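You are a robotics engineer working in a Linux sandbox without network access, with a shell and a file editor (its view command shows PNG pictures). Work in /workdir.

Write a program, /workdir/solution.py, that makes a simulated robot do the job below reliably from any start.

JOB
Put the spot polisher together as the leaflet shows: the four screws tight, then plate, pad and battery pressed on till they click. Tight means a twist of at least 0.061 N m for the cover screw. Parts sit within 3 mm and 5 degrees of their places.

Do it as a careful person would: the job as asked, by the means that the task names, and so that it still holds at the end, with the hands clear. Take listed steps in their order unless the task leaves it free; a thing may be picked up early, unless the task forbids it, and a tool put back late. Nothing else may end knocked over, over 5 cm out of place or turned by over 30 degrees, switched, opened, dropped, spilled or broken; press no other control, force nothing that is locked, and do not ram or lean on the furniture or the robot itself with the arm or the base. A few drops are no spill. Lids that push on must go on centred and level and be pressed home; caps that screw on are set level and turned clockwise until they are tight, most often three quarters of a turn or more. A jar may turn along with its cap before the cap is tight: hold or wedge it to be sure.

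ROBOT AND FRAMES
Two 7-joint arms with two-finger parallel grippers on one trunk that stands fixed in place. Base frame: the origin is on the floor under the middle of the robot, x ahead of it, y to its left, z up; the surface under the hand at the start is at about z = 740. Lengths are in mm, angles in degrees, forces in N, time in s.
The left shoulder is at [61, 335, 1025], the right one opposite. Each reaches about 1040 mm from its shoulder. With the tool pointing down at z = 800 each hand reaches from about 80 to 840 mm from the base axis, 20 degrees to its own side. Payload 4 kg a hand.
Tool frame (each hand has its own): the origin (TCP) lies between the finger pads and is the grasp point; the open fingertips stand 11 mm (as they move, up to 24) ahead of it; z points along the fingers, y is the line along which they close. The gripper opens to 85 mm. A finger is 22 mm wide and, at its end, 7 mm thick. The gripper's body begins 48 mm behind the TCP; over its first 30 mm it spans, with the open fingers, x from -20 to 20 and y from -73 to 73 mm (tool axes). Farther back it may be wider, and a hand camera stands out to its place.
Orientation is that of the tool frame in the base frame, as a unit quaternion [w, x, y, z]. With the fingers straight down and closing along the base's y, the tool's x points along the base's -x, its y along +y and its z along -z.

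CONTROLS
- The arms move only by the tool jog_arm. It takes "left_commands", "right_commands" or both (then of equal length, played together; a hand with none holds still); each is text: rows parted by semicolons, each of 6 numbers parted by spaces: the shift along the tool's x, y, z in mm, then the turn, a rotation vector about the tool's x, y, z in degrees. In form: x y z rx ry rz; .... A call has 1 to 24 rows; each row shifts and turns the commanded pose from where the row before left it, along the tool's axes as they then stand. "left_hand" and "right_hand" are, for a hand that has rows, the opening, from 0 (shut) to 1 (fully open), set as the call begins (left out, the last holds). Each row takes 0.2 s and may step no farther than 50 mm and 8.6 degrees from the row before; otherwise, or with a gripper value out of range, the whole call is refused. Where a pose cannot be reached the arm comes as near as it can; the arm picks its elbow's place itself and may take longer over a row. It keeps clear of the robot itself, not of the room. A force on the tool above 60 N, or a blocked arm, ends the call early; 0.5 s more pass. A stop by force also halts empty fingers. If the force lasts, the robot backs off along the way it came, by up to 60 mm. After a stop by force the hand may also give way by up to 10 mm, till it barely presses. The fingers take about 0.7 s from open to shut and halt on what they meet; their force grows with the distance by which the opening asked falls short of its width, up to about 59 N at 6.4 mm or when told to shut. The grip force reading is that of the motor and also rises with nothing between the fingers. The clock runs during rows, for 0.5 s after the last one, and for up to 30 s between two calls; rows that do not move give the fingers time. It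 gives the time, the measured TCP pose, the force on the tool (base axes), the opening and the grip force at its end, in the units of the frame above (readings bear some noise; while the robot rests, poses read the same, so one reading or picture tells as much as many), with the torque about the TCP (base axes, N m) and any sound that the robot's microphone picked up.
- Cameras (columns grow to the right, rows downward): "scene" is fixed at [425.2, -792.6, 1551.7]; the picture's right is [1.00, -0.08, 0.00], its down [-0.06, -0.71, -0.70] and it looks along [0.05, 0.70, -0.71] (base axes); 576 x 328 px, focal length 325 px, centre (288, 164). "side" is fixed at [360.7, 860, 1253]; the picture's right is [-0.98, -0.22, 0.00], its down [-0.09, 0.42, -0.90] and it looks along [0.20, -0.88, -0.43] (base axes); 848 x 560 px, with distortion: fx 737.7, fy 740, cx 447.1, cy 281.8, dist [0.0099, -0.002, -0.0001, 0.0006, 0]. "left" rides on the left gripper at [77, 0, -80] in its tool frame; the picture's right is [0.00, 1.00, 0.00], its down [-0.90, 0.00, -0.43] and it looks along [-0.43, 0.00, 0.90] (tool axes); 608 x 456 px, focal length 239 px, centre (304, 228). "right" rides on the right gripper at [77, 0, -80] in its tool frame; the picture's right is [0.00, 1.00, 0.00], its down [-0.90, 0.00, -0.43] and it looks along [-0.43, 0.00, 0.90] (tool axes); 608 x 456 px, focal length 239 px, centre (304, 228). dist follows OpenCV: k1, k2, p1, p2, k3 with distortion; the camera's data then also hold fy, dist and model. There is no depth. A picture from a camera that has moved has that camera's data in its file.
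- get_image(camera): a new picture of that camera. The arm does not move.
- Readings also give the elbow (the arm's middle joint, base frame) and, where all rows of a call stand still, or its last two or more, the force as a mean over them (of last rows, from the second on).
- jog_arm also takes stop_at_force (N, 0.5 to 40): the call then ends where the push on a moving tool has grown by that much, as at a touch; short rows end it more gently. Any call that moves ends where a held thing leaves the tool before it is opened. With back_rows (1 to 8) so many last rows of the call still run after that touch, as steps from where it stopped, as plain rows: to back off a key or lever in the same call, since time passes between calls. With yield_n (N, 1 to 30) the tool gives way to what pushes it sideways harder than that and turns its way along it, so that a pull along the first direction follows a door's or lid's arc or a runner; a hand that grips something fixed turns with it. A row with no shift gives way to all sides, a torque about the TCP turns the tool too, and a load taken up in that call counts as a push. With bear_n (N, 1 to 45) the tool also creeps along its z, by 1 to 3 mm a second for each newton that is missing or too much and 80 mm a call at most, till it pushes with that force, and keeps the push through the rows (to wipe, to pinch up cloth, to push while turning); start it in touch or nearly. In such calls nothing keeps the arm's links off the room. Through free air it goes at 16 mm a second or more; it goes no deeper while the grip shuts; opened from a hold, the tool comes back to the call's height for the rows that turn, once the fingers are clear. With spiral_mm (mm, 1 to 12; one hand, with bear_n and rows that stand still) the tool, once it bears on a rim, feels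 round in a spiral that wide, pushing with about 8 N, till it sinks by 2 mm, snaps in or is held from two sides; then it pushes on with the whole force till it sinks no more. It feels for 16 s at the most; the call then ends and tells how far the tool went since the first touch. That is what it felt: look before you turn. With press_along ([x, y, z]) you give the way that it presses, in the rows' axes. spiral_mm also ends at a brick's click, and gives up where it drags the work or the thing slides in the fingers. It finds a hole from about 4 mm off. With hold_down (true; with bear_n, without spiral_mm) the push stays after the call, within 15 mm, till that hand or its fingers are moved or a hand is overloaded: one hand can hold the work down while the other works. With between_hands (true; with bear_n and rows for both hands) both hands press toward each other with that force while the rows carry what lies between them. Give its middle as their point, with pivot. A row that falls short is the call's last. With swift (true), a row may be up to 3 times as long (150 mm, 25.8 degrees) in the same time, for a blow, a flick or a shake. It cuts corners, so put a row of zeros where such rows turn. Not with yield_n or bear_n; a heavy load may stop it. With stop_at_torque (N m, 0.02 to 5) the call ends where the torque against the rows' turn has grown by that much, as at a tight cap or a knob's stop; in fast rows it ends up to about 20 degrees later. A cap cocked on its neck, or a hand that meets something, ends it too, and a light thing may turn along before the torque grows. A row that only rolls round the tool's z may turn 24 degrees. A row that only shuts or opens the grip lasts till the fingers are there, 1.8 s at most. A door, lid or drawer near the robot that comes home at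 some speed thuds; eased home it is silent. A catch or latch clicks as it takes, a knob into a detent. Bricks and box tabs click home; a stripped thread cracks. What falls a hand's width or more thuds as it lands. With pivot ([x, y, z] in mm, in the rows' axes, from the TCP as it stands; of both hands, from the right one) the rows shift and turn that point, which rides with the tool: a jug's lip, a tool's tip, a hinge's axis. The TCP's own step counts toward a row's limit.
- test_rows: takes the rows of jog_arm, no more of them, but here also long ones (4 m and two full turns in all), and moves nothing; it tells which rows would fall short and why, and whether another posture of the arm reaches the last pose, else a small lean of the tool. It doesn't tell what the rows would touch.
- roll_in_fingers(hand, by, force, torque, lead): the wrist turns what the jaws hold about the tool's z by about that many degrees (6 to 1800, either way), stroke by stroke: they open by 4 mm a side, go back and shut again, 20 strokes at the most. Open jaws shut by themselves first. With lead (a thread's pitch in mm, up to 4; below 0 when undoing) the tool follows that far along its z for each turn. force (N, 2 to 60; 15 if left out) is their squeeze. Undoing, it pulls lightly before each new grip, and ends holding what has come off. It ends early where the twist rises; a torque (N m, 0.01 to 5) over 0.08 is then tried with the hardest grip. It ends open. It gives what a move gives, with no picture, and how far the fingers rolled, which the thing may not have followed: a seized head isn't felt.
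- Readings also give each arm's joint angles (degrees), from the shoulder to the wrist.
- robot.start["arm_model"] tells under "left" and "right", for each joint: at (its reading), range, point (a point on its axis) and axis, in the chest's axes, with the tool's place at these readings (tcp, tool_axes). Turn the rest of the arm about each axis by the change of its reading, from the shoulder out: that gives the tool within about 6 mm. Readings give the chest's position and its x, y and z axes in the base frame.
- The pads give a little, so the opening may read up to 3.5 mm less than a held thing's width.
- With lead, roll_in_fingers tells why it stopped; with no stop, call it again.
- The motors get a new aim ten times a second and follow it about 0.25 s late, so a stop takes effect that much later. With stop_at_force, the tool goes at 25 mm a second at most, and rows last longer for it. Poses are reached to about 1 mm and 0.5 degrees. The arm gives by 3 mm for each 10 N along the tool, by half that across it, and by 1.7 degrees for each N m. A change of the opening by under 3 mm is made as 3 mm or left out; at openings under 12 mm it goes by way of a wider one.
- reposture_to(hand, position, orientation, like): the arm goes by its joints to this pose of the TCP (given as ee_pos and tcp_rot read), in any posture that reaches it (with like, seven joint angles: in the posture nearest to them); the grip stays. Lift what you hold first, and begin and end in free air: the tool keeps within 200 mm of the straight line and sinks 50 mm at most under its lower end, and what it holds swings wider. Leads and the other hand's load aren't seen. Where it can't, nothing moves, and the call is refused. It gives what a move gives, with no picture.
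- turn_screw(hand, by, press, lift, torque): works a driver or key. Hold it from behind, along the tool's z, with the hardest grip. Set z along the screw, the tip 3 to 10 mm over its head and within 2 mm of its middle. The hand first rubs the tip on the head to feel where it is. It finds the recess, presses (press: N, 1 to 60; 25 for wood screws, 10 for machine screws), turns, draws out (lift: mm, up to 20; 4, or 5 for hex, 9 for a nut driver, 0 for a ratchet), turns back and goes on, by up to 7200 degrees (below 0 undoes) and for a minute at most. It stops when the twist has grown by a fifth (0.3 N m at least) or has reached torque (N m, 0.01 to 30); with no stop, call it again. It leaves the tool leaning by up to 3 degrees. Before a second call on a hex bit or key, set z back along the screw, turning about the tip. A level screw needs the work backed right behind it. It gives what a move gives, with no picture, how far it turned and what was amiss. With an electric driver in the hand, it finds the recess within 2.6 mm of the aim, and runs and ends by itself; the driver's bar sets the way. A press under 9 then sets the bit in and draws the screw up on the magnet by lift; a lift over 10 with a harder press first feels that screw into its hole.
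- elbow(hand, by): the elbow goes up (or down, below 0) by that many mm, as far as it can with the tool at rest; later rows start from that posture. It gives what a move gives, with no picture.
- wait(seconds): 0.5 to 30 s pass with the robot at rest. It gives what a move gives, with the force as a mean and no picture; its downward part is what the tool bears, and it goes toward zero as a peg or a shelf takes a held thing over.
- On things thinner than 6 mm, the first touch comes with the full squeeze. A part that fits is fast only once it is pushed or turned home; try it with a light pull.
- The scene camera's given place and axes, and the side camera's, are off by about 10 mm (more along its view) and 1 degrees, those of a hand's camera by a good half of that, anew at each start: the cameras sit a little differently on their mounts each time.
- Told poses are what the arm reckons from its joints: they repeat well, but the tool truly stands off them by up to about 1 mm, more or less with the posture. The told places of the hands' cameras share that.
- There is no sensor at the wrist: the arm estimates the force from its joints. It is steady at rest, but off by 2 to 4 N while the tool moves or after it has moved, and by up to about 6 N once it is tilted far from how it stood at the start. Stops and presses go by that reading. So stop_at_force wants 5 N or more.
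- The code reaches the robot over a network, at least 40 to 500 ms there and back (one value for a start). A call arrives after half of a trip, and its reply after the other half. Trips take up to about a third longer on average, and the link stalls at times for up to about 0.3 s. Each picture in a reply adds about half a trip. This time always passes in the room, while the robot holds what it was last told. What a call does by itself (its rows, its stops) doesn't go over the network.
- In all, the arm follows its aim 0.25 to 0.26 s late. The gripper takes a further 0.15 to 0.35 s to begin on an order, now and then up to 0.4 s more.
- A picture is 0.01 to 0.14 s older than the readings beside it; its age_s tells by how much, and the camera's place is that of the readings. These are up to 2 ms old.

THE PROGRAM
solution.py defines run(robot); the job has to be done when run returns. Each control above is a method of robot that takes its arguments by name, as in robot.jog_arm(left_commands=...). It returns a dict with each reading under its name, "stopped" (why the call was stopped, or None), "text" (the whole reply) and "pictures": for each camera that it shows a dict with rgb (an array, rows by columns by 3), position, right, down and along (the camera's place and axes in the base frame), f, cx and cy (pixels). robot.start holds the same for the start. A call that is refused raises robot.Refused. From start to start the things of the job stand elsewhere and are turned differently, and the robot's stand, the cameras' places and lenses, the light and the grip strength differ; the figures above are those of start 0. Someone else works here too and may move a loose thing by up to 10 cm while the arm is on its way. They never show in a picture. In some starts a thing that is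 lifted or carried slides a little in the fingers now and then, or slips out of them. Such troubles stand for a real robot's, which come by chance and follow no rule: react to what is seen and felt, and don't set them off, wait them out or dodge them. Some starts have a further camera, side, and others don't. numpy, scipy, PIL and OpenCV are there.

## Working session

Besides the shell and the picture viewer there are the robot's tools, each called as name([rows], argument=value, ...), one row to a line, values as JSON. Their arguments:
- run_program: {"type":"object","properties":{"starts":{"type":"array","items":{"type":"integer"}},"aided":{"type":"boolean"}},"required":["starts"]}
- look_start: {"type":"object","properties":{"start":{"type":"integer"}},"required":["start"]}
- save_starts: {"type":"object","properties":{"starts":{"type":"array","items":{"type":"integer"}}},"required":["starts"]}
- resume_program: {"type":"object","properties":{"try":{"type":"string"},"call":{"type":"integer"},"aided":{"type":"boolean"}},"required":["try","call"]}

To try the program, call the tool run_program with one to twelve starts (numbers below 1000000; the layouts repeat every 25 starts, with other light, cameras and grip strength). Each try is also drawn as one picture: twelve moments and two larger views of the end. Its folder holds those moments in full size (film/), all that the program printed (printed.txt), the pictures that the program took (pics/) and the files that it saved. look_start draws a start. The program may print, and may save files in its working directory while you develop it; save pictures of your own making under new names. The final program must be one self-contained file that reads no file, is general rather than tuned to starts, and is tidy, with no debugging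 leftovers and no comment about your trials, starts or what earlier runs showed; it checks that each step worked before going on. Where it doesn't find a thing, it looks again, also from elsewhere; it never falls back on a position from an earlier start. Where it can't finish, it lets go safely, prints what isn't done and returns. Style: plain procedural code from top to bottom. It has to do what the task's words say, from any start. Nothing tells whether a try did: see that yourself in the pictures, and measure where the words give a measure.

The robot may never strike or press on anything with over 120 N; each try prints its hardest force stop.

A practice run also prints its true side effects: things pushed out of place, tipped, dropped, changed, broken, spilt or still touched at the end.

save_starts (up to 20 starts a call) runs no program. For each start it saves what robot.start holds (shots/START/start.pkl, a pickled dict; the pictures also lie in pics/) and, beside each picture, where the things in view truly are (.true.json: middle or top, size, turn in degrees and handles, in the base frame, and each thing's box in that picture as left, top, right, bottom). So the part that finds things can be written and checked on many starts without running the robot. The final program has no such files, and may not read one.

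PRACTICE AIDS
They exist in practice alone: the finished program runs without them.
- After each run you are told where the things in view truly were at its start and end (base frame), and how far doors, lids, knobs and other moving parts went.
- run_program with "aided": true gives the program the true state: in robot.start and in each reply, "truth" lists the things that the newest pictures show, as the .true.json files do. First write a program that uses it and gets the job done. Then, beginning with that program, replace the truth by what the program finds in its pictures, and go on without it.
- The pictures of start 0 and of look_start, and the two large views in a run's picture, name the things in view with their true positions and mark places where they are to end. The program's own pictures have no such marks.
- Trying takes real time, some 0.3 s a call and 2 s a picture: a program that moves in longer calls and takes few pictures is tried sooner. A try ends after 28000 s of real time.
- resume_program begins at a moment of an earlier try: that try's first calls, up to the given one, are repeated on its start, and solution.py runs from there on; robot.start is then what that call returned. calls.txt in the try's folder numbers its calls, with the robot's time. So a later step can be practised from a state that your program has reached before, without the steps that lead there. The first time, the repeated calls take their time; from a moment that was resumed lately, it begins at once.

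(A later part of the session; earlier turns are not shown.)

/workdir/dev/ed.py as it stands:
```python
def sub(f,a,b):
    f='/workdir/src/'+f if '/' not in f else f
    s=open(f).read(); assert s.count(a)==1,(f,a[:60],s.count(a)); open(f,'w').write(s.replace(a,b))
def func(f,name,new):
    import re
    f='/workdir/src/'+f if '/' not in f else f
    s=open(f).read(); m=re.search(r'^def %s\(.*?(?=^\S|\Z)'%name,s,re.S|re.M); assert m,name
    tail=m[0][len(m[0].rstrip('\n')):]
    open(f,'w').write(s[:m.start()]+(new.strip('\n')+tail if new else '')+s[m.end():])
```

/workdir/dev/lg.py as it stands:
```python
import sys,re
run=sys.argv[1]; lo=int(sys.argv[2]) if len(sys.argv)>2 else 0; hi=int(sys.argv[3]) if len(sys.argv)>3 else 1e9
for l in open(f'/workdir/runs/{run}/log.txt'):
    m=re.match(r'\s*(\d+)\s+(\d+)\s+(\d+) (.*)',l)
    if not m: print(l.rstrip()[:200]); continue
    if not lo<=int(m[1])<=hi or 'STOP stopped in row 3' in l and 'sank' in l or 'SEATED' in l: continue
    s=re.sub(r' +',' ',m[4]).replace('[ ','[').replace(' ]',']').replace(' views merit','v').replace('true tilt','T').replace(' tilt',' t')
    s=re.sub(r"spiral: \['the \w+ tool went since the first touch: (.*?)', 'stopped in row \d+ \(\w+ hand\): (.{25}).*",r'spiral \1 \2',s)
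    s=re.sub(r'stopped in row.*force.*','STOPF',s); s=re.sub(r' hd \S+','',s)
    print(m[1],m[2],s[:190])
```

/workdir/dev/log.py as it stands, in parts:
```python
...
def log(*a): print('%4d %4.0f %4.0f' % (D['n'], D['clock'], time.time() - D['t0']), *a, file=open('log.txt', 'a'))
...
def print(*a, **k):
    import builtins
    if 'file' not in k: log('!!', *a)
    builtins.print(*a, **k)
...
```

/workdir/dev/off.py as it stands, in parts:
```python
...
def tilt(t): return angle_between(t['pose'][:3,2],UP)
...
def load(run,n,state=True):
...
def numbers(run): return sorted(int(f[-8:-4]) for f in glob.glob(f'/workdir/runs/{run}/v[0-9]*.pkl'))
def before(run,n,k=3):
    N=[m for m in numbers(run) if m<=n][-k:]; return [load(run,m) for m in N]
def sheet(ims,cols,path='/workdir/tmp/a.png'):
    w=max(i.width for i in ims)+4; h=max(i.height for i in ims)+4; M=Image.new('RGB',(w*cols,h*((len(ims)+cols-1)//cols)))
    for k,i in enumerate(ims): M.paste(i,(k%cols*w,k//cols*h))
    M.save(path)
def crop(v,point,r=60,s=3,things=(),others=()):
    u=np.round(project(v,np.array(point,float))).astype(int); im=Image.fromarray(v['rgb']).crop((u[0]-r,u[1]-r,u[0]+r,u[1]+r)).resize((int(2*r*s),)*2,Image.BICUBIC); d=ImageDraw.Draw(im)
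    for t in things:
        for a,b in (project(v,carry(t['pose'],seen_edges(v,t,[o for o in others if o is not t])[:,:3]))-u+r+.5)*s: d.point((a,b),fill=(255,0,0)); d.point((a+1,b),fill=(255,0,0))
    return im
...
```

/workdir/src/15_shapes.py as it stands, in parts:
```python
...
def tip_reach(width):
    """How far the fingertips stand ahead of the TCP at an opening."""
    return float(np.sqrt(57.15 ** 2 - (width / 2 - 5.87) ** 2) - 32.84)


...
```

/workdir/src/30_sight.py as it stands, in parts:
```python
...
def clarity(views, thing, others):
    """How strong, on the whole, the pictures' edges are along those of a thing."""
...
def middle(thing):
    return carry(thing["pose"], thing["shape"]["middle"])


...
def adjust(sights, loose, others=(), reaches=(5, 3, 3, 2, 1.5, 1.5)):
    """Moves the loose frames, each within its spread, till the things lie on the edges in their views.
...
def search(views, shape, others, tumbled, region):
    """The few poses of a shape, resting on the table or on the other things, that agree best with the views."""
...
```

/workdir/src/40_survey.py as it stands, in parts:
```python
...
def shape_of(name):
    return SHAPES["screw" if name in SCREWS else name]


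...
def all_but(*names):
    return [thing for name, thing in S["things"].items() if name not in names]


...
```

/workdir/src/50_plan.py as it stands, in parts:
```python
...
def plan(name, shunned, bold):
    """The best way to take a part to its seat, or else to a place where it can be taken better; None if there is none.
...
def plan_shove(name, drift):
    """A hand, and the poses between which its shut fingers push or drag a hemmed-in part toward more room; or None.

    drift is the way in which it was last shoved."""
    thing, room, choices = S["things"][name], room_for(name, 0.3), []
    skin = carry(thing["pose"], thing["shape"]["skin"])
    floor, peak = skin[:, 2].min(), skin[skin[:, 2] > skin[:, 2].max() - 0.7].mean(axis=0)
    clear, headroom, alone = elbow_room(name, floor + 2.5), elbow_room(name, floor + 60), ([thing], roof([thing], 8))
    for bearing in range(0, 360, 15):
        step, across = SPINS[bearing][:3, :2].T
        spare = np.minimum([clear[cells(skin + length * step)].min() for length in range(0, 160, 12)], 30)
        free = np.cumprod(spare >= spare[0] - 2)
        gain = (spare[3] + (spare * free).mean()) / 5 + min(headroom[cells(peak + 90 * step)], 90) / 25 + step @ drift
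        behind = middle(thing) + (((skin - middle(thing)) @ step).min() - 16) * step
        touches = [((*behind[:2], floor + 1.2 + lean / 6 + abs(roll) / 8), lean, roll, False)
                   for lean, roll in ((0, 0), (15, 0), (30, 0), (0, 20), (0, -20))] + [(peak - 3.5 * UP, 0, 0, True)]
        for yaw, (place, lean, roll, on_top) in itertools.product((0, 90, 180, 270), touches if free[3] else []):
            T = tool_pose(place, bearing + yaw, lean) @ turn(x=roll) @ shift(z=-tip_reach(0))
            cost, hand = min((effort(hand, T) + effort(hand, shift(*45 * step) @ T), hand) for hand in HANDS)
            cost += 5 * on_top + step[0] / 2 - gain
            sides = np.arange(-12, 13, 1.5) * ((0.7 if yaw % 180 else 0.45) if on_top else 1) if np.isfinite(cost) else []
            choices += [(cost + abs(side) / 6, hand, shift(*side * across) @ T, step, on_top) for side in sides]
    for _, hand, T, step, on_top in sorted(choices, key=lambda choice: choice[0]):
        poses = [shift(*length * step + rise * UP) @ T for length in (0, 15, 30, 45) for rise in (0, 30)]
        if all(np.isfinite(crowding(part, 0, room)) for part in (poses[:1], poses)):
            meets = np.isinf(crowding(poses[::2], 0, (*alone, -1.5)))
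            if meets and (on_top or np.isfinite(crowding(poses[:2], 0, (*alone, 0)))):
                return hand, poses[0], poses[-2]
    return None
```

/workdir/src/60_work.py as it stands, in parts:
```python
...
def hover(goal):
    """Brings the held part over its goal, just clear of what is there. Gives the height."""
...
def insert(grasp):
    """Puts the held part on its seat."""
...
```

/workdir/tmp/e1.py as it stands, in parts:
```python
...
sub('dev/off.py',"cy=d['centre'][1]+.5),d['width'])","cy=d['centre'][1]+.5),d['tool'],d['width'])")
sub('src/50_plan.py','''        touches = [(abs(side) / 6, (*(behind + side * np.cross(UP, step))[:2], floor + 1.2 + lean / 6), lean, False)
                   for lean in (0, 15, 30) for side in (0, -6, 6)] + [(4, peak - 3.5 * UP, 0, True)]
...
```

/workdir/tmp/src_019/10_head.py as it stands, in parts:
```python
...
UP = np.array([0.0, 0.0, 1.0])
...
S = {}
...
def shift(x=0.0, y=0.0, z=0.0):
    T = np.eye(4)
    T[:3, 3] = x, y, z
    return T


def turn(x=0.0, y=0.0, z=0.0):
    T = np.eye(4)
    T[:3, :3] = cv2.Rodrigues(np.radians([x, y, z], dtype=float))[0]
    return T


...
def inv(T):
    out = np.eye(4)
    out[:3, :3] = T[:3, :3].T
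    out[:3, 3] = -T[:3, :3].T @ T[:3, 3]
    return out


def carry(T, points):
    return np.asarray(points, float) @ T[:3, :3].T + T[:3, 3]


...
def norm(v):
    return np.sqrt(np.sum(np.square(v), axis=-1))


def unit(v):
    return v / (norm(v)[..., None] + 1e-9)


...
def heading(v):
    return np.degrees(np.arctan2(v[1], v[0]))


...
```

```bash
cd /workdir; python3 - <<'E'
import sys; sys.path.insert(0,'dev')
from ed import *
f='src/50_plan.py'
sub(f,"floor + 1.2 + lean / 6 + abs(roll) / 8)","floor + 1.2 + abs(lean) / 6 + abs(roll) / 8)")
sub(f,"((0, 0), (15, 0), (30, 0), (0, 20), (0, -20))] + [(peak - 3.5 * UP, 0, 0, True)]","((0, 0), (6, 0), (-6, 0), (15, 0), (30, 0), (0, 20), (0, -20))]\n        touches += [(peak - 3.5 * UP, lean, 0, True) for lean in (0, -6)]")
E
cat > tmp/t1.py <<'E'
exec(open('dev/off.py').read())
for run,n,dy in ('029_start113',482,0),('029_start113',482,-40):
  V=before(run,n,1); name='screw 4'; x=S['things'][name]; d=np.zeros(3); x['pose']=shift(0,dy)@x['pose']
  for k in range(5):
    p=plan(name,[],False)
    if p: print('plan',p['final'],p['cost']); break
    t=time.time(); r=plan_shove(name,d)
    print(run,n,middle(x).round(),r and (r[0],r[1][:3,3].round(),r[2][:2,3].round(),round(heading(r[1][:3,0])),r[1][:3,2]),time.time()-t)
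    if not r: break
    d=unit((r[2]-r[1])[:3,3]); x['pose']=shift(*36*d)@x['pose']
E
python3 tmp/t1.py
```

```text
029_start113 482 [ 671. -177.  744.] ('right', array([ 661., -149.,  767.]), array([ 661., -194.]), 0, array([-0.1 ,  0.  , -0.99])) 4.975762128829956
029_start113 482 [ 671. -213.  744.] ('right', array([ 661., -185.,  767.]), array([ 661., -230.]), 0, array([-0.1 ,  0.  , -0.99])) 1.7399368286132812
029_start113 482 [ 671. -249.  744.] ('right', array([ 661., -221.,  767.]), array([ 661., -266.]), 0, array([-0.1 ,  0.  , -0.99])) 0.937283992767334
plan False 13.819801451964342
029_start113 482 [ 671. -217.  744.] ('right', array([ 661., -189.,  767.]), array([ 661., -234.]), 0, array([-0.1 ,  0.  , -0.99])) 1.9905529022216797
029_start113 482 [ 671. -253.  744.] ('right', array([ 661., -225.,  767.]), array([ 661., -270.]), 0, array([-0.1 ,  0.  , -0.99])) 1.094672679901123
plan False 13.354809462945358
```

```bash
cd /workdir; cat > tmp/t1.py <<'E'
exec(open('dev/off.py').read())
run='029_start113'
N=numbers(run); print([n for n in N if 140<n<245])
ims=[]
for n in [max(m for m in N if m<149),max(m for m in N if m<153),max(m for m in N if m<157),max(m for m in N if m<224)]:
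    v=load(run,n); h=v['held']; x=dict(shape=shape_of('screw 1'),pose=v['tool']@inv(h['hold'])); c=S['things']['cover']
    ims.append(crop(v,x['pose'][:3,3]-[0,0,3],45,5,[x,c],[x,c,S['things']['spindle']])); ims.append(crop(v,x['pose'][:3,3]-[0,0,3],45,5))
    print(n,x['pose'][:3,3],tilt(x),S['offset'])
sheet(ims[::2]+ims[1::2],4)
E
python3 tmp/t1.py; python3 dev/lg.py 029_start113 135 240 | grep "hold\|took\|plan" | cut -c1-250
```

```text
[141, 147, 151, 155, 162, 165, 167, 169, 174, 180, 182, 184, 187, 190, 193, 196, 199, 202, 205, 208, 211, 214, 216, 222, 230, 233, 235, 237, 242]
147 [553.4  216.26 818.84] 0.10864498553444084 {'left': array([0.28, 0.27, 0.49]), 'right': array([-0.19, -0.77,  0.29])}
151 [553.16 216.27 818.41] 0.07781574799399645 {'left': array([0.28, 0.27, 0.49]), 'right': array([ 0.17, -0.74, -0.  ])}
155 [554.09 217.02 819.01] 0.07781574799399645 {'left': array([0.28, 0.27, 0.49]), 'right': array([ 0.3 , -0.59,  0.  ])}
222 [552.26 215.96 818.48] 0.12810146834890326 {'left': array([0.25, 0.42, 0.58]), 'right': array([-0.57, -0.95,  0.36])}
137 324  plan right w8 pitch40 lean44 x8.5 d3.0 o28/20 c7.0 [553.2 216.3 802.8] 1s
144 342  took merit 0.69 w 8.1 g 57.9 short [0. 0. 0.] offset [-0.2 -1.3 -0.4]
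147 348  hold slid [0. -0.2 0.] [0. -0.2 -2.1] w 8.1 g 57.8 offset [-0.2 -0.8 0.3] [553.4 216.9 830.5] t 1.4 yaw -178.4 | err [-0.6 -0.1 0.5] T 2 yaw 134.0
167 384  plan left w8 pitch20 lean11 x0.0 d4.5 o28/20 c3.8 [553.1 162.3 800.8] 1s
172 396  took merit 0.14 w 8.1 g 57.8 short [0. 0. 0.] offset [0.1 0.3 0.4]
174 399  hold slid [-0.2 0. -0.] [-0. 0. -0.4] w 8.1 g 57.5 offset [0.1 0.2 -0.1] [552.9 162.1 829.5] t 0.1 yaw -119.7 | err [-0.1 -0.9 -0.5] T 1 yaw -174.0
193 438  plan left w8 pitch-30 lean54 x-8.5 d3.0 o14/20 c7.7 [607.2 216.2 800.8] 0s
214 485  plan right w8 pitch-40 lean44 x-8.5 d3.0 o14/20 c9.9 [553.2 216.3 802.8] 1s
219 500  took merit 0.59 w 8.1 g 57.9 short [0. 0. 0.] offset [-0.2 -0.5 0.5]
222 508  hold slid [0.3 0.2 0.2] [-0.1 0.1 0.2] w 8.1 g 57.3 offset [-0.6 -1. 0.4] [552.3 216.1 829.7] t 0.2 yaw 179.9 | err [-0.7 -0.9 0.7] T 2 yaw 47.0
235 536  plan left w8 pitch0 lean12 x0.0 d4.5 o28/20 c3.3 [607.2 216.2 800.8] 1s
240 546  took merit 0.15 w 8.1 g 57.7 short [-0. -0. 0.] offset [-0. 0.6 0.5]
```

View /workdir/tmp/a.png

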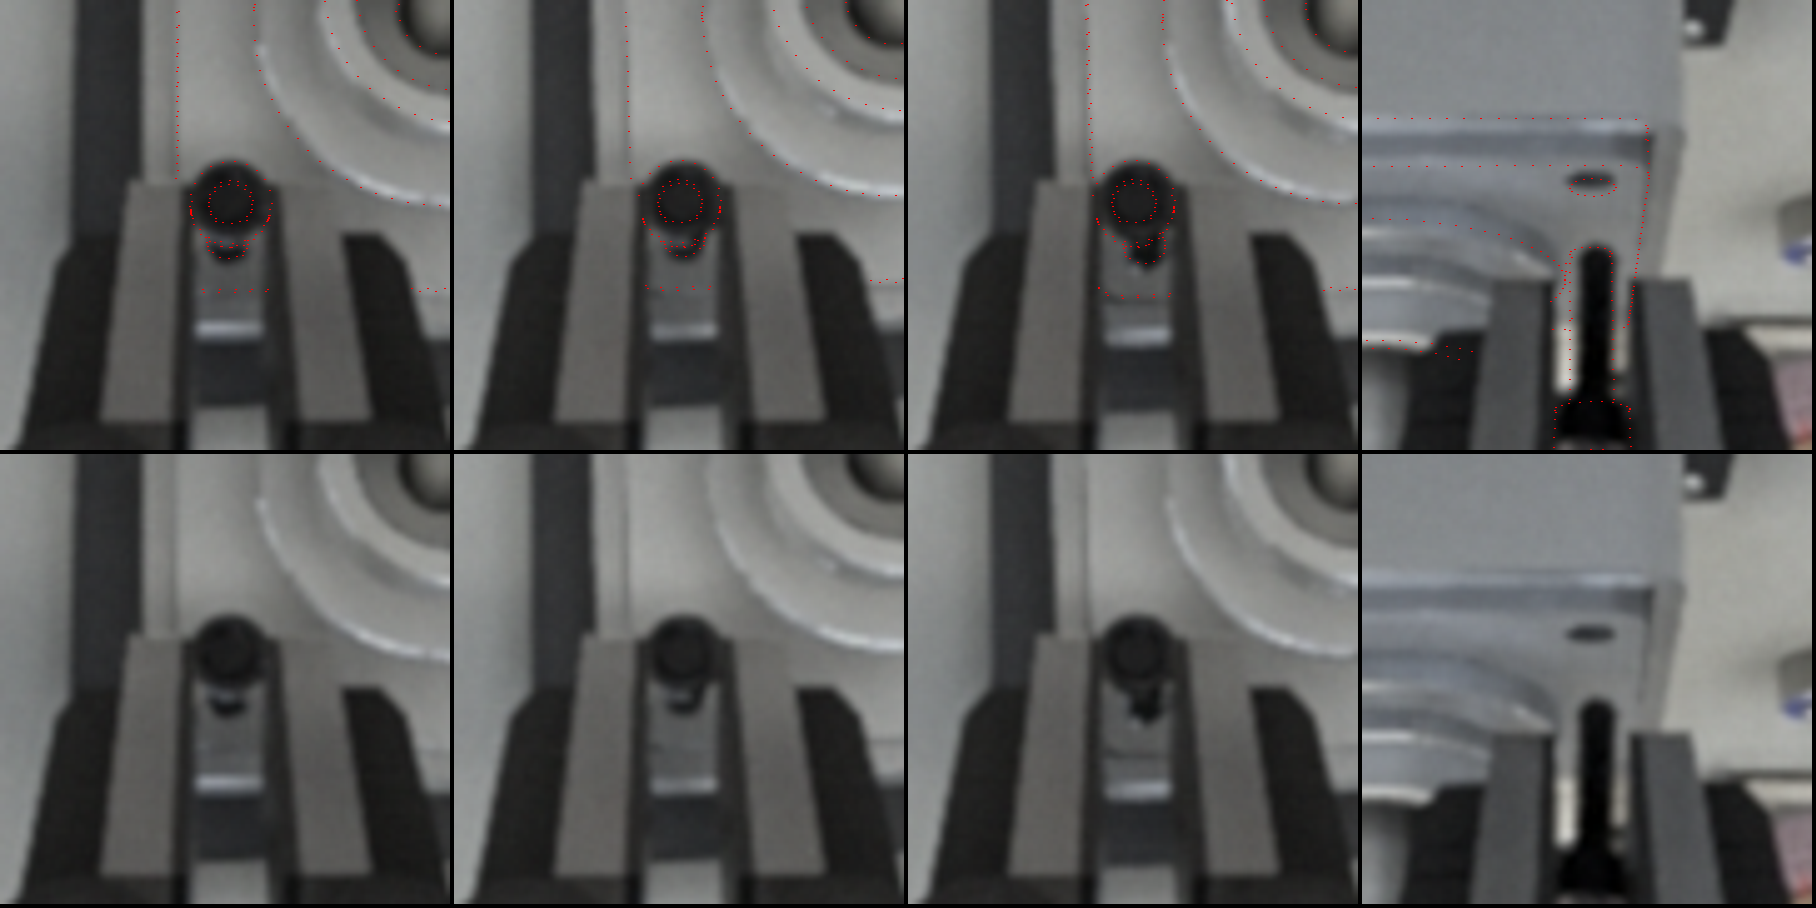

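```bash
cd /workdir; cat > tmp/st.py <<'E'
import glob,re,collections
R=[]
for f in sorted(glob.glob('runs/0[12][0-9]_*/log.txt')):
    run=f.split('/')[1]
    if run<'019': continue
    cur=None; name=''
    for l in open(f):
        if ' == ' in l: name=l.split(' == ')[1].strip()
        if not name.startswith('mount screw'): cur=None; continue
        m=re.search(r'plan (\w+) w(\d+) pitch(\S+) lean(\d+) x(\S+) d(\S+) .*\[ *(\S+) +(\S+) +(\S+?) *\]',l)
        if m: cur=dict(run=run,n=int(l.split()[0]),hand=m[1],w=int(m[2]),pitch=int(m[3]),x=float(m[5]),d=float(m[6]),z=float(m[9]),ev=[]); continue
        if 'plan' in l: cur=None
        if cur is None: continue
        if 'slipped' in l or 'no longer' in l or 'fingers' in l: cur=None; continue
        m=re.search(r'(lower from \d+|peck) high (\S+)',l)
        if m: cur['ev'].append(float(m[2]))
        m=re.search(r'seen screw.*\[ *(\S+) +(\S+) +(\S+?) *\] tilt.*err \[ *(\S+) +(\S+) +(\S+?) *\] true tilt (\d+)',l)
        if m and cur['ev']:
            cur['ok']=abs(float(m[3])-float(m[6])-807)<1.5 and int(m[7])<5; cur['T']=int(m[7]); R.append(cur); cur=None
G=collections.defaultdict(list)
for r in R: G[(r['w'],r['pitch'],abs(r['x']),r['d'],round(r['z']/2-0.3)*2)].append(r)
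for k in sorted(G): print(k,len(G[k]),'ok',sum(r['ok'] for r in G[k]),'clean',sum(r['ok'] and r['ev'][0]<1.5 for r in G[k]),[(r['run'][1:3]+'/'+r['run'][9:],r['n'],r['ev'][0],r['T']) for r in G[k] if not r['ok'] or r['ev'][0]>=1.5])
E
python3 tmp/st.py
```

```text
(8, -50, 8.5, 2.0, 802) 5 ok 5 clean 4 [('19/4', 272, 5.8, 0)]
(8, -40, 8.5, 2.0, 800) 1 ok 1 clean 1 []
(8, -40, 8.5, 3.0, 802) 13 ok 12 clean 12 [('29/113', 214, 0.9, 21)]
(8, -30, 8.5, 1.0, 800) 1 ok 1 clean 0 [('24/22', 355, 3.2, 0)]
(8, -30, 8.5, 3.0, 800) 29 ok 25 clean 23 [('24/21', 241, 8.2, 0), ('27/102', 143, 2.1, 16), ('27/106', 262, 0.0, 4), ('27/106', 310, 8.2, 23), ('27/113', 167, 11.2, 0), ('29/115', 371, 9.3, 0)]
(8, 0, 0.0, 4.5, 800) 1 ok 0 clean 0 [('29/113', 235, 7.9, 21)]
(8, 0, 0.0, 6.5, 800) 1 ok 0 clean 0 [('29/113', 274, 7.7, 83)]
(8, 0, 5.0, 1.0, 800) 1 ok 1 clean 1 []
(8, 20, 0.0, 4.5, 800) 1 ok 1 clean 1 []
(8, 40, 5.0, 1.0, 802) 1 ok 1 clean 1 []
(8, 40, 8.5, 2.0, 800) 1 ok 1 clean 1 []
(8, 40, 8.5, 3.0, 802) 28 ok 26 clean 25 [('24/21', 167, 7.9, 83), ('27/113', 138, 5.3, 0), ('29/113', 137, 6.2, 22)]
(8, 50, 8.5, 2.0, 802) 3 ok 2 clean 2 [('27/106', 165, -0.2, 84)]
(8, 50, 8.5, 3.0, 802) 1 ok 1 clean 1 []
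```

```bash
cd /workdir; cat > tmp/t1.py <<'E'
exec(open('dev/off.py').read())
run='029_start113'
N=numbers(run); print([n for n in N if 240<n<300])
ims=[]
for n in [174,242,262,281]:
    v=load(run,n); h=v['held']; x=dict(shape=shape_of('screw 1'),pose=v['tool']@inv(h['hold'])); c=S['things']['cover']
    ims.append(crop(v,x['pose'][:3,3]-[0,0,3],45,5,[x,c],[x,c,S['things']['spindle']])); ims.append(crop(v,x['pose'][:3,3]-[0,0,3],45,5))
    print(n,x['pose'][:3,3],tilt(x),[(t['centre'],t['tilt']) for t in v['truth'] if t['name']=='cover screw' and t['centre'][2]>815])
sheet(ims[::2]+ims[1::2],4)
E
python3 tmp/t1.py; python3 dev/lg.py 029_start113 240 290 | grep "hold\|took\|plan" | cut -c1-250
```

```text
[242, 246, 250, 254, 258, 262, 269, 271, 274, 276, 281, 285, 289, 296, 298]
174 [553.02 162.14 817.89] 0.0901781853564018 [([553.0, 163.0, 830.0], 1)]
242 [607.71 215.82 818.13] 0.25613630776568375 [([606.0, 217.0, 830.0], 9)]
262 [606.99 215.1  818.49] 0.025918741034629218 [([605.0, 216.0, 830.0], 11)]
281 [607.73 162.23 818.29] 0.1146648403911767 [([608.0, 163.0, 830.0], 4)]
240 546  took merit 0.15 w 8.1 g 57.7 short [-0. -0. 0.] offset [-0. 0.6 0.5]
242 549  hold slid [-0.4 -0. -0.2] [0.1 0.2 0.] w 8.1 g 57.5 offset [-0.2 0.3 0.] [607. 215.8 829.9] t 0.2 yaw 149.9 | err [1. -1.2 -0.1] T 9 yaw 112.0
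274 595  plan left w8 pitch0 lean24 x0.0 d6.5 o28/20 c3.3 [607.1 162.2 800.8] 0s
279 605  took merit 0.36 w 8.1 g 57.8 short [-0. 0. 0.] offset [-0.2 0.4 0.5]
281 608  hold slid [-0.4 -0.2 -0.1] [0.1 -0.3 0.1] w 8.1 g 56.9 offset [0.2 0.5 0.5] [607.4 162.6 830.] t 0.3 yaw 149.8 | err [-0.6 -0.4 0.] T 4 yaw 75.0
```

View /workdir/tmp/a.png

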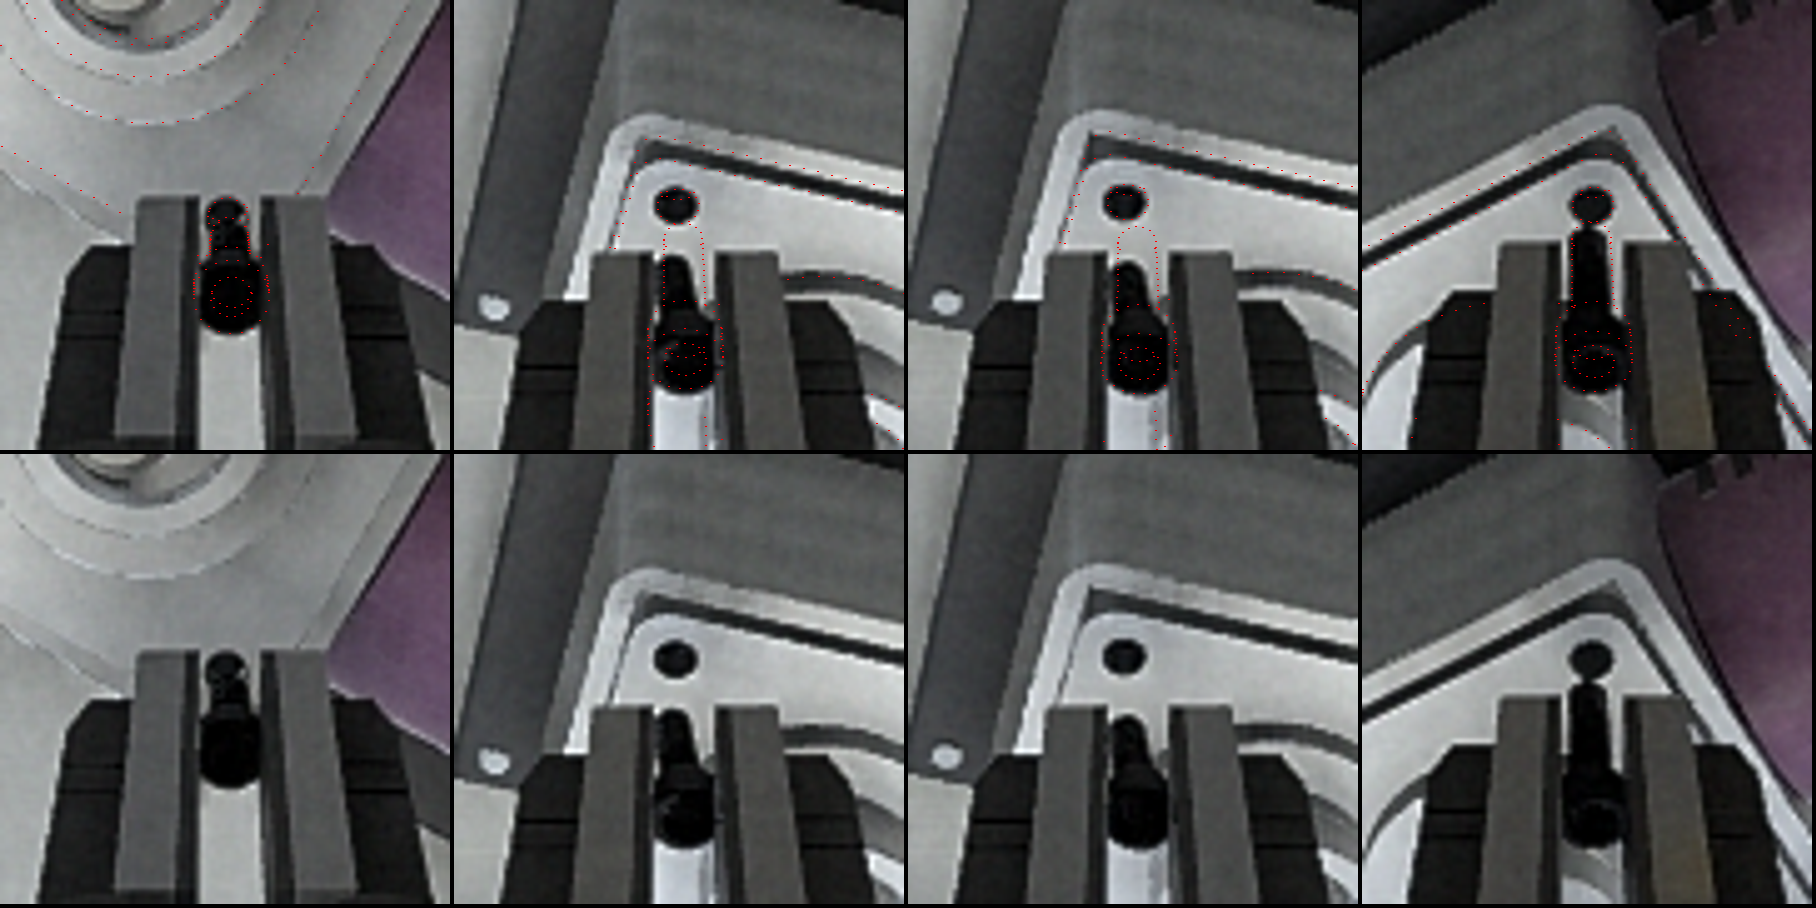

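```bash
cd /workdir; cat > tmp/t2.py <<'E'
exec(open('dev/off.py').read())
import re
cases=[]
for f in sorted(glob.glob('runs/02[4-9]_*/log.txt')):
    run=f.split('/')[1]; name=''
    for l in open(f):
        if ' == ' in l: name=l.split(' == ')[1].strip()
        m=re.search(r'plan (\w+) w(\d+) pitch(\S+)',l)
        if m: pitch=int(m[3])
        if name.startswith('mount screw') and ' hold slid' in l: cases.append((run,int(l.split()[0]),pitch))
cases+=[('029_start113',151,40),('029_start113',155,40),('029_start113',262,0),('029_start113',289,0)]
out=[]
for run,n,pitch in cases:
    try: view=load(run,n)
    except Exception as e: continue
    h=view['held']; hold=h['hold']; shape=shape_of(h['name']); others=all_but(h['name'])
    P=view['tool']@inv(hold)
    T=[t for t in view['truth'] if t['name']=='cover screw' and norm(t['centre']-carry(P,shape['middle']))<6]
    if not T: continue
    res=[]
    grip=shift(*carry(P,(0,0,20.5))-view['tool'][:3,3])@view['tool']
    for k,(a,b) in enumerate([(0,0),(0,0),(0,-9),(0,9),(5,0),(-5,0)]):
        g=view['tool']@shift(z=tip_reach(view['width'])-5) if k==0 else grip
        thing=dict(shape=shape,pose=g@turn(x=a,y=b)@inv(g)@P,grip=g)
        adjust([(view,thing)],[(thing,[0.6,0.2,0.4,0.3,1,2] if k==0 else [0.6,0.2,0.4,4,5,4])],others,(3,2,1.5,1.5))
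        res.append((clarity([view],thing,others),tilt(thing),carry(inv(view['tool']),thing['pose'][:3,3])))
    b=max(res[1:],key=lambda r:r[0])
    out.append((pitch,run[1:3]+'/'+run[9:],n,T[0]['tilt'],res[0],res[1],b))
for p,run,n,T,a,l,b in sorted(out,key=lambda o:o[:3]):
    print(p,run,n,'T',T,'| %.2f %.1f | %.2f %.1f | %.2f %.1f'%(a[0],a[1],l[0],l[1],b[0],b[1]),(b[2]-a[2]).round(1))
E
python3 tmp/t2.py
```

```text
-50 27/110 242 T 1 | 0.60 0.5 | 0.64 4.3 | 0.66 6.0 [-1.5 -0.4  1.4]
-50 27/115 174 T 1 | 0.56 0.4 | 0.55 1.2 | 0.55 1.2 [-0.  -0.3  0.1]
-40 24/14 187 T 1 | 0.62 0.8 | 0.59 2.6 | 0.61 2.0 [ 0.4  0.  -0.4]
-40 24/22 174 T 2 | 0.60 1.0 | 0.61 3.8 | 0.61 4.4 [ 1.1  0.6 -0.9]
-40 24/22 280 T 1 | 0.59 0.5 | 0.61 4.3 | 0.62 8.1 [ 2.  -0.2 -2. ]
-40 27/101 247 T 1 | 0.70 0.2 | 0.70 6.1 | 0.71 6.4 [ 1.4 -0.2 -1.6]
-40 27/110 270 T 1 | 0.65 0.7 | 0.68 2.5 | 0.69 5.5 [ 1.5  0.1 -1.2]
-40 27/110 299 T 0 | 0.68 0.8 | 0.67 3.8 | 0.69 3.7 [ 0.9  0.1 -0.8]
-40 29/102 165 T 2 | 0.60 1.0 | 0.63 5.1 | 0.63 5.1 [ 1.3  0.1 -1.1]
-40 29/102 193 T 1 | 0.60 0.5 | 0.62 1.7 | 0.63 3.5 [ 1.1 -0.2 -0.8]
-40 29/102 269 T 1 | 0.66 0.6 | 0.68 3.2 | 0.68 3.2 [ 0.7  0.1 -0.7]
-40 29/113 222 T 2 | 0.52 0.2 | 0.57 3.0 | 0.57 9.0 [ 2.7  0.5 -2. ]
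-30 24/12 174 T 2 | 0.63 0.5 | 0.68 3.8 | 0.68 3.8 [-0.9 -0.3  0.5]
-30 24/12 203 T 1 | 0.62 0.1 | 0.67 3.6 | 0.68 5.9 [-1.7  0.2  1. ]
-30 24/14 234 T 1 | 0.68 0.1 | 0.68 1.2 | 0.69 1.2 [-0.4 -0.   0.2]
-30 24/21 223 T 1 | 0.59 0.6 | 0.58 0.7 | 0.60 4.5 [-1.1 -0.1  0.7]
-30 24/21 248 T 1 | 0.65 0.7 | 0.66 2.8 | 0.67 2.8 [-0.7  0.1  0.4]
-30 24/22 147 T 1 | 0.56 0.1 | 0.58 1.0 | 0.58 1.0 [ 0.3  0.  -0.2]
-30 24/22 363 T 4 | 0.51 0.5 | 0.66 4.8 | 0.66 6.5 [-1.7  1.1  0.8]
-30 26/21 334 T 1 | 0.16 0.1 | 0.18 3.0 | 0.19 10.1 [ 3.   0.5 -2.1]
-30 27/102 151 T 1 | 0.60 0.7 | 0.61 2.2 | 0.62 4.3 [-0.1  1.4 -0. ]
-30 27/103 382 T 1 | 0.56 0.1 | 0.55 1.6 | 0.62 14.7 [ 3.3 -0.3 -3.4]
-30 27/106 270 T 0 | 0.69 0.1 | 0.69 0.4 | 0.70 8.0 [-2.8  0.2  1.2]
-30 27/106 318 T 1 | 0.69 0.2 | 0.73 3.4 | 0.73 5.0 [-1.6  0.2  0.7]
-30 27/113 175 T 2 | 0.59 0.3 | 0.66 3.7 | 0.67 5.8 [-1.5  0.4  0.9]
-30 27/115 306 T 1 | 0.53 0.5 | 0.56 4.0 | 0.56 5.7 [-1.7 -0.2  0.9]
-30 27/115 353 T 1 | 0.56 0.5 | 0.60 3.8 | 0.60 3.8 [-1.1  0.   0.6]
-30 29/102 331 T 1 | 0.65 0.3 | 0.67 2.9 | 0.68 2.7 [-0.7 -0.1  0.4]
-30 29/106 146 T 1 | 0.68 0.1 | 0.70 2.9 | 0.71 2.9 [-1.   0.1  0.4]
-30 29/106 251 T 1 | 0.66 0.4 | 0.70 2.9 | 0.71 3.0 [-0.8  0.2  0.4]
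-30 29/113 318 T 0 | 0.63 0.2 | 0.63 0.6 | 0.64 4.2 [-1.2  0.1  0.7]
-30 29/115 187 T 1 | 0.60 0.4 | 0.63 3.6 | 0.63 6.1 [-1.6 -0.   0.9]
-30 29/115 332 T 2 | 0.53 0.2 | 0.54 1.5 | 0.55 1.7 [-0.3  0.3  0.2]
-30 29/115 379 T 2 | 0.54 0.3 | 0.62 4.9 | 0.63 4.6 [-1.7  0.3  0.7]
0 29/113 242 T 9 | 0.44 0.5 | 0.52 4.4 | 0.56 11.6 [-4.2 -1.  -0.4]
0 29/113 262 T 11 | 0.35 0.1 | 0.43 5.3 | 0.50 13.5 [-4.9 -0.8 -0.6]
0 29/113 281 T 4 | 0.55 0.2 | 0.56 2.3 | 0.56 2.3 [-0.4 -0.3  0. ]
0 29/113 289 T 7 | 0.38 0.2 | 0.46 3.4 | 0.46 10.4 [-3.5 -1.  -0.3]
20 29/113 174 T 1 | 0.50 0.2 | 0.50 0.4 | 0.52 8.2 [ 2.9 -0.2  0.8]
40 24/12 229 T 3 | 0.47 0.2 | 0.43 0.9 | 0.45 3.9 [ 0.4 -1.3  0.2]
40 24/14 130 T 1 | 0.52 0.6 | 0.50 2.1 | 0.59 4.2 [0.3 1.6 0.2]
40 24/14 159 T 1 | 0.37 0.7 | 0.36 1.5 | 0.42 4.1 [-0.1  1.6 -0.2]
40 24/21 148 T 1 | 0.54 0.1 | 0.58 1.8 | 0.62 8.5 [2.7 0.  1.9]
40 24/21 174 T 3 | 0.35 0.2 | 0.33 0.4 | 0.46 5.4 [-1.3  0.2 -1.3]
40 27/101 124 T 1 | 0.59 0.3 | 0.62 2.4 | 0.69 7.8 [ 2.6 -0.   1.8]
40 27/101 151 T 0 | 0.50 1.1 | 0.45 1.3 | 0.53 10.1 [3.4 0.  2.2]
40 27/101 202 T 1 | 0.51 0.7 | 0.59 3.1 | 0.62 9.6 [3.2 0.3 2.1]
40 27/103 161 T 1 | 0.65 0.7 | 0.67 3.3 | 0.70 10.0 [3.2 0.4 2.1]
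40 27/103 189 T 2 | 0.52 0.3 | 0.58 2.2 | 0.63 10.1 [ 3.6 -0.1  2.2]
40 27/103 260 T 1 | 0.51 0.8 | 0.56 2.4 | 0.61 3.8 [ 0.2 -1.4  0.2]
40 27/106 149 T 2 | 0.59 0.3 | 0.59 1.9 | 0.65 9.1 [2.8 0.  1.9]
40 27/108 160 T 1 | 0.37 0.7 | 0.41 1.9 | 0.48 3.7 [ 0.5 -1.3  0.3]
40 27/108 188 T 1 | 0.39 0.1 | 0.43 0.4 | 0.52 7.7 [2.5 0.  1.7]
40 27/108 263 T 2 | 0.48 0.1 | 0.48 1.4 | 0.55 4.1 [0.4 1.5 0.3]
40 27/110 214 T 2 | 0.59 0.1 | 0.59 0.9 | 0.64 3.1 [ 0.3 -1.1  0.2]
40 27/113 146 T 1 | 0.38 0.2 | 0.38 3.2 | 0.43 8.8 [4.  0.  2.2]
40 27/115 203 T 2 | 0.44 0.8 | 0.46 1.9 | 0.52 4.9 [-0.2  1.8 -0.3]
40 29/106 202 T 0 | 0.52 0.7 | 0.56 1.5 | 0.61 3.6 [0.2 1.5 0.1]
40 29/113 147 T 2 | 0.39 1.5 | 0.35 1.0 | 0.46 4.7 [ 0.1 -1.8 -0.2]
40 29/113 151 T 1 | 0.41 0.8 | 0.37 0.3 | 0.46 6.0 [-1.3  0.2 -1.3]
40 29/113 155 T 1 | 0.41 0.2 | 0.41 1.3 | 0.48 7.4 [-1.9  0.9 -1.8]
40 29/113 365 T 1 | 0.47 1.3 | 0.40 1.0 | 0.47 3.4 [ 0.7 -1.3  0.4]
40 29/115 216 T 1 | 0.47 0.5 | 0.51 2.1 | 0.56 5.5 [ 0.1  1.9 -0. ]
50 24/12 146 T 1 | 0.51 0.5 | 0.51 1.8 | 0.51 1.8 [ 0.3 -0.1  0.4]
50 27/106 173 T 2 | 0.49 0.3 | 0.50 2.6 | 0.52 3.1 [-0.3  1.1 -0.2]
50 27/108 130 T 2 | 0.53 0.3 | 0.58 3.4 | 0.58 3.8 [-0.7 -0.2 -1. ]
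50 29/106 172 T 1 | 0.54 0.5 | 0.50 1.8 | 0.51 10.7 [-2.3  0.1 -3.2]
```

```bash
cd /workdir; cat > tmp/t3.py <<'E'
import glob,re,numpy as np,pickle,json
np.set_printoptions(precision=1,suppress=True)
rows=[]
for f in sorted(glob.glob('runs/02[4-9]_*/log.txt')):
    run=f.split('/')[1]; name=''; H=None; last=None
    for l in open(f):
        m=re.search(r'stock table \S+ H \[(.*?)\]',l)
        if m and H is None: H=np.array(m[1].split(),float); Ht=np.array([round((H[0]-580)/50)*50+580,round((H[1]-140)/50)*50+140,740]); eH=H-Ht
        if ' == ' in l: name=l.split(' == ')[1].strip()
        m=re.search(r'plan (\w+) w(\d+) pitch(\S+)',l)
        if m: pitch=int(m[3]); hand=m[1]
        if H is None or not name.startswith('mount screw'): continue
        m=re.search(r'hold slid.*offset \[(.*?)\] \[(.*?)\].*err \[(.*?)\] true tilt (\d+)',l)
        if m:
            e=np.array(m[3].split(),float)-eH; last=[run[1:3]+'/'+run[9:],int(l.split()[0]),hand,pitch,e,np.array(m[2].split(),float)[:2]-H[:2],int(m[4]),None]
            if np.abs(e).max()<5: rows.append(last)
        m=re.search(r'(lower from \d+|peck) high (\S+)',l)
        if m and last and last[7] is None: last[7]=float(m[2])
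        m=re.search(r'seen screw.*true tilt (\d+)',l)
        if m and last and len(last)==8: last.append(int(m[1]))
E=np.array([r[4] for r in rows]); print(len(E),E.mean(0),E.std(0).round(2).tolist())
for r in sorted(rows,key=lambda r:-np.hypot(*r[4][:2])):
    bad=(r[7] or 0)>1.5 or (len(r)>8 and r[8]>5)
    if bad or np.hypot(*r[4][:2])>0.9: print(*r,'BAD'*bad)
E
python3 tmp/t3.py
```

```text
62 [-0.1  0.2 -0.1] [0.6, 0.58, 0.87]
24/21 174 right 40 [-2.4  1.1  0.9] [-26.4  27.1] 3 7.9 83 BAD
24/21 248 right -30 [-0.   2.3 -1.1] [-26.  -26.7] 1 8.2 0 BAD
27/113 146 right 40 [-1.7  0.5 -1.7] [-27.7  26.5] 1 5.3 0 BAD
27/102 151 left -30 [ 0.1  1.7 -0.5] [27.1 26.7] 1 2.1 16 BAD
24/22 363 right -30 [-0.3 -1.3  0.5] [-26.3 -26.3] 4 3.2 0 BAD
27/106 173 right 50 [-0.8  1.   2.4] [-24.8  26. ] 2 -0.2 84 BAD
27/115 174 left -50 [ 0.5  1.1 -0.6] [-23.5 -25.9] 1 0.9 0 
29/102 193 right -40 [-0.7  0.9  0.4] [-26.7  26.9] 1 -0.4 0 
29/115 379 left -30 [0.1 1.1 0.3] [-27.9  28.1] 2 9.3 0 BAD
27/115 353 left -30 [-0.3  1.  -1.9] [-23.3  29. ] 1 0.6 0 
29/113 242 left 0 [ 0.9 -0.5 -0.9] [26.9 26.5] 9 7.9 21 BAD
24/22 174 right -40 [ 0.7 -0.7  0.5] [ 26.7 -26.7] 2 -0.2 0 
27/101 247 left -40 [-0.9  0.3  0.6] [-25.9 -26.7] 1 -0.6 0 
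29/113 147 right 40 [-0.7  0.6 -0.3] [-26.7  27.6] 2 6.2 22 BAD
27/108 130 left 50 [0.9 0.2 0.2] [26.9 27.2] 2 0.1 0 
29/113 222 right -40 [-0.8 -0.2 -0.1] [-27.8  26.8] 2 0.9 21 BAD
29/113 281 left 0 [-0.7  0.3 -0.8] [ 27.3 -26.7] 4 7.7 83 BAD
27/113 175 left -30 [ 0.  -0.5 -0.4] [27.  26.5] 2 11.2 0 BAD
27/106 318 left -30 [ 0.2 -0.2 -1.7] [-26.8  26.8] 1 8.2 23 BAD
```

```bash
cd /workdir; cat >> tmp/t3.py <<'E'
print()
rows=[]
for f in sorted(glob.glob('runs/02[4-9]_*/log.txt')):
    run=f.split('/')[1]; name=''; H=None
    for l in open(f):
        m=re.search(r'stock table \S+ H \[(.*?)\]',l)
        if m and H is None: H=np.array(m[1].split(),float); Ht=np.array([round((H[0]-580)/50)*50+580,round((H[1]-140)/50)*50+140,740]); eH=H-Ht
        if ' == ' in l: name=l.split(' == ')[1].strip()
        m=re.search(r'plan (\w+) w(\d+) pitch(\S+)',l)
        if m: pitch=int(m[3]); hand=m[1]
        if H is None or not name.startswith('mount screw'): continue
        m=re.search(r'hold slid \[(.*?)\].*offset \[(.*?)\] \[(.*?)\].*err \[(.*?)\] true tilt (\d+)',l)
        if m:
            e=np.array(m[4].split(),float)-eH; o=np.array(m[2].split(),float)
            if np.abs(e).max()<5: rows.append((run,int(l.split()[0]),hand,pitch,e,o,np.array(m[1].split(),float),eH))
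E=np.array([r[4] for r in rows]); O=np.array([r[5] for r in rows]); EH=np.array([r[7] for r in rows])
for k in 0,.25,.5,.75,1: print(k,np.sqrt(((E-k*O)**2).mean(0)).round(2).tolist(), np.sqrt(((E-k*O+k*EH)**2).mean(0)).round(2).tolist())
print('eH',EH.std(0).round(2).tolist(),EH.mean(0))
for r in sorted(rows,key=lambda r:-np.hypot(*r[4][:2]))[:10]: print(*r)
pickle.dump(rows,open('tmp/hover.pkl','wb'))
E
python3 tmp/t3.py | tail -17
```

```text
0 [0.61, 0.61, 0.88] [0.61, 0.61, 0.88]
0.25 [0.61, 0.63, 0.83] [0.59, 0.62, 0.81]
0.5 [0.64, 0.67, 0.8] [0.61, 0.65, 0.77]
0.75 [0.69, 0.72, 0.8] [0.65, 0.72, 0.76]
1 [0.75, 0.79, 0.82] [0.7, 0.8, 0.8]
eH [0.47, 0.3, 0.35] [ 0.1 -0.4  0.5]
024_start21 174 right 40 [-2.4  1.1  0.9] [ 0.6 -0.5  0.7] [ 0. -0. -0.] [ 0.6 -0.6  0.9]
024_start21 248 right -30 [-0.   2.3 -1.1] [1.  0.2 0.2] [-0.7  0.1 -0.2] [ 0.6 -0.6  0.9]
027_start113 146 right 40 [-1.7  0.5 -1.7] [ 0.  -0.6 -0.1] [-0.3 -0.  -0.1] [-0.1 -0.5  0.7]
027_start102 151 left -30 [ 0.1  1.7 -0.5] [-0.3  0.2 -1.2] [ 0.4 -0.   0.1] [-0.1 -0.4  1. ]
024_start22 363 right -30 [-0.3 -1.3  0.5] [0.6 0.6 0.2] [0.  0.2 0. ] [ 1.  -0.6  0.3]
027_start106 173 right 50 [-0.8  1.   2.4] [ 1.  -0.3  1. ] [0.5 0.  0.1] [ 0.3 -0.7  0.8]
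027_start115 174 left -50 [ 0.5  1.1 -0.6] [0.1 0.1 0.5] [0.5 0.  0.3] [ 0.4 -0.2  0.3]
029_start102 193 right -40 [-0.7  0.9  0.4] [ 0.2 -0.3  0.6] [-0.1 -0.1  0. ] [ 0.  -0.2  1. ]
029_start115 379 left -30 [0.1 1.1 0.3] [0.5 0.  0.1] [0.3 0.1 0.2] [-0.8 -0.1  0.1]
027_start115 353 left -30 [-0.3  1.  -1.9] [ 0.3 -0.3 -0.6] [-0.1 -0.   0.1] [ 0.4 -0.2  0.3]
```

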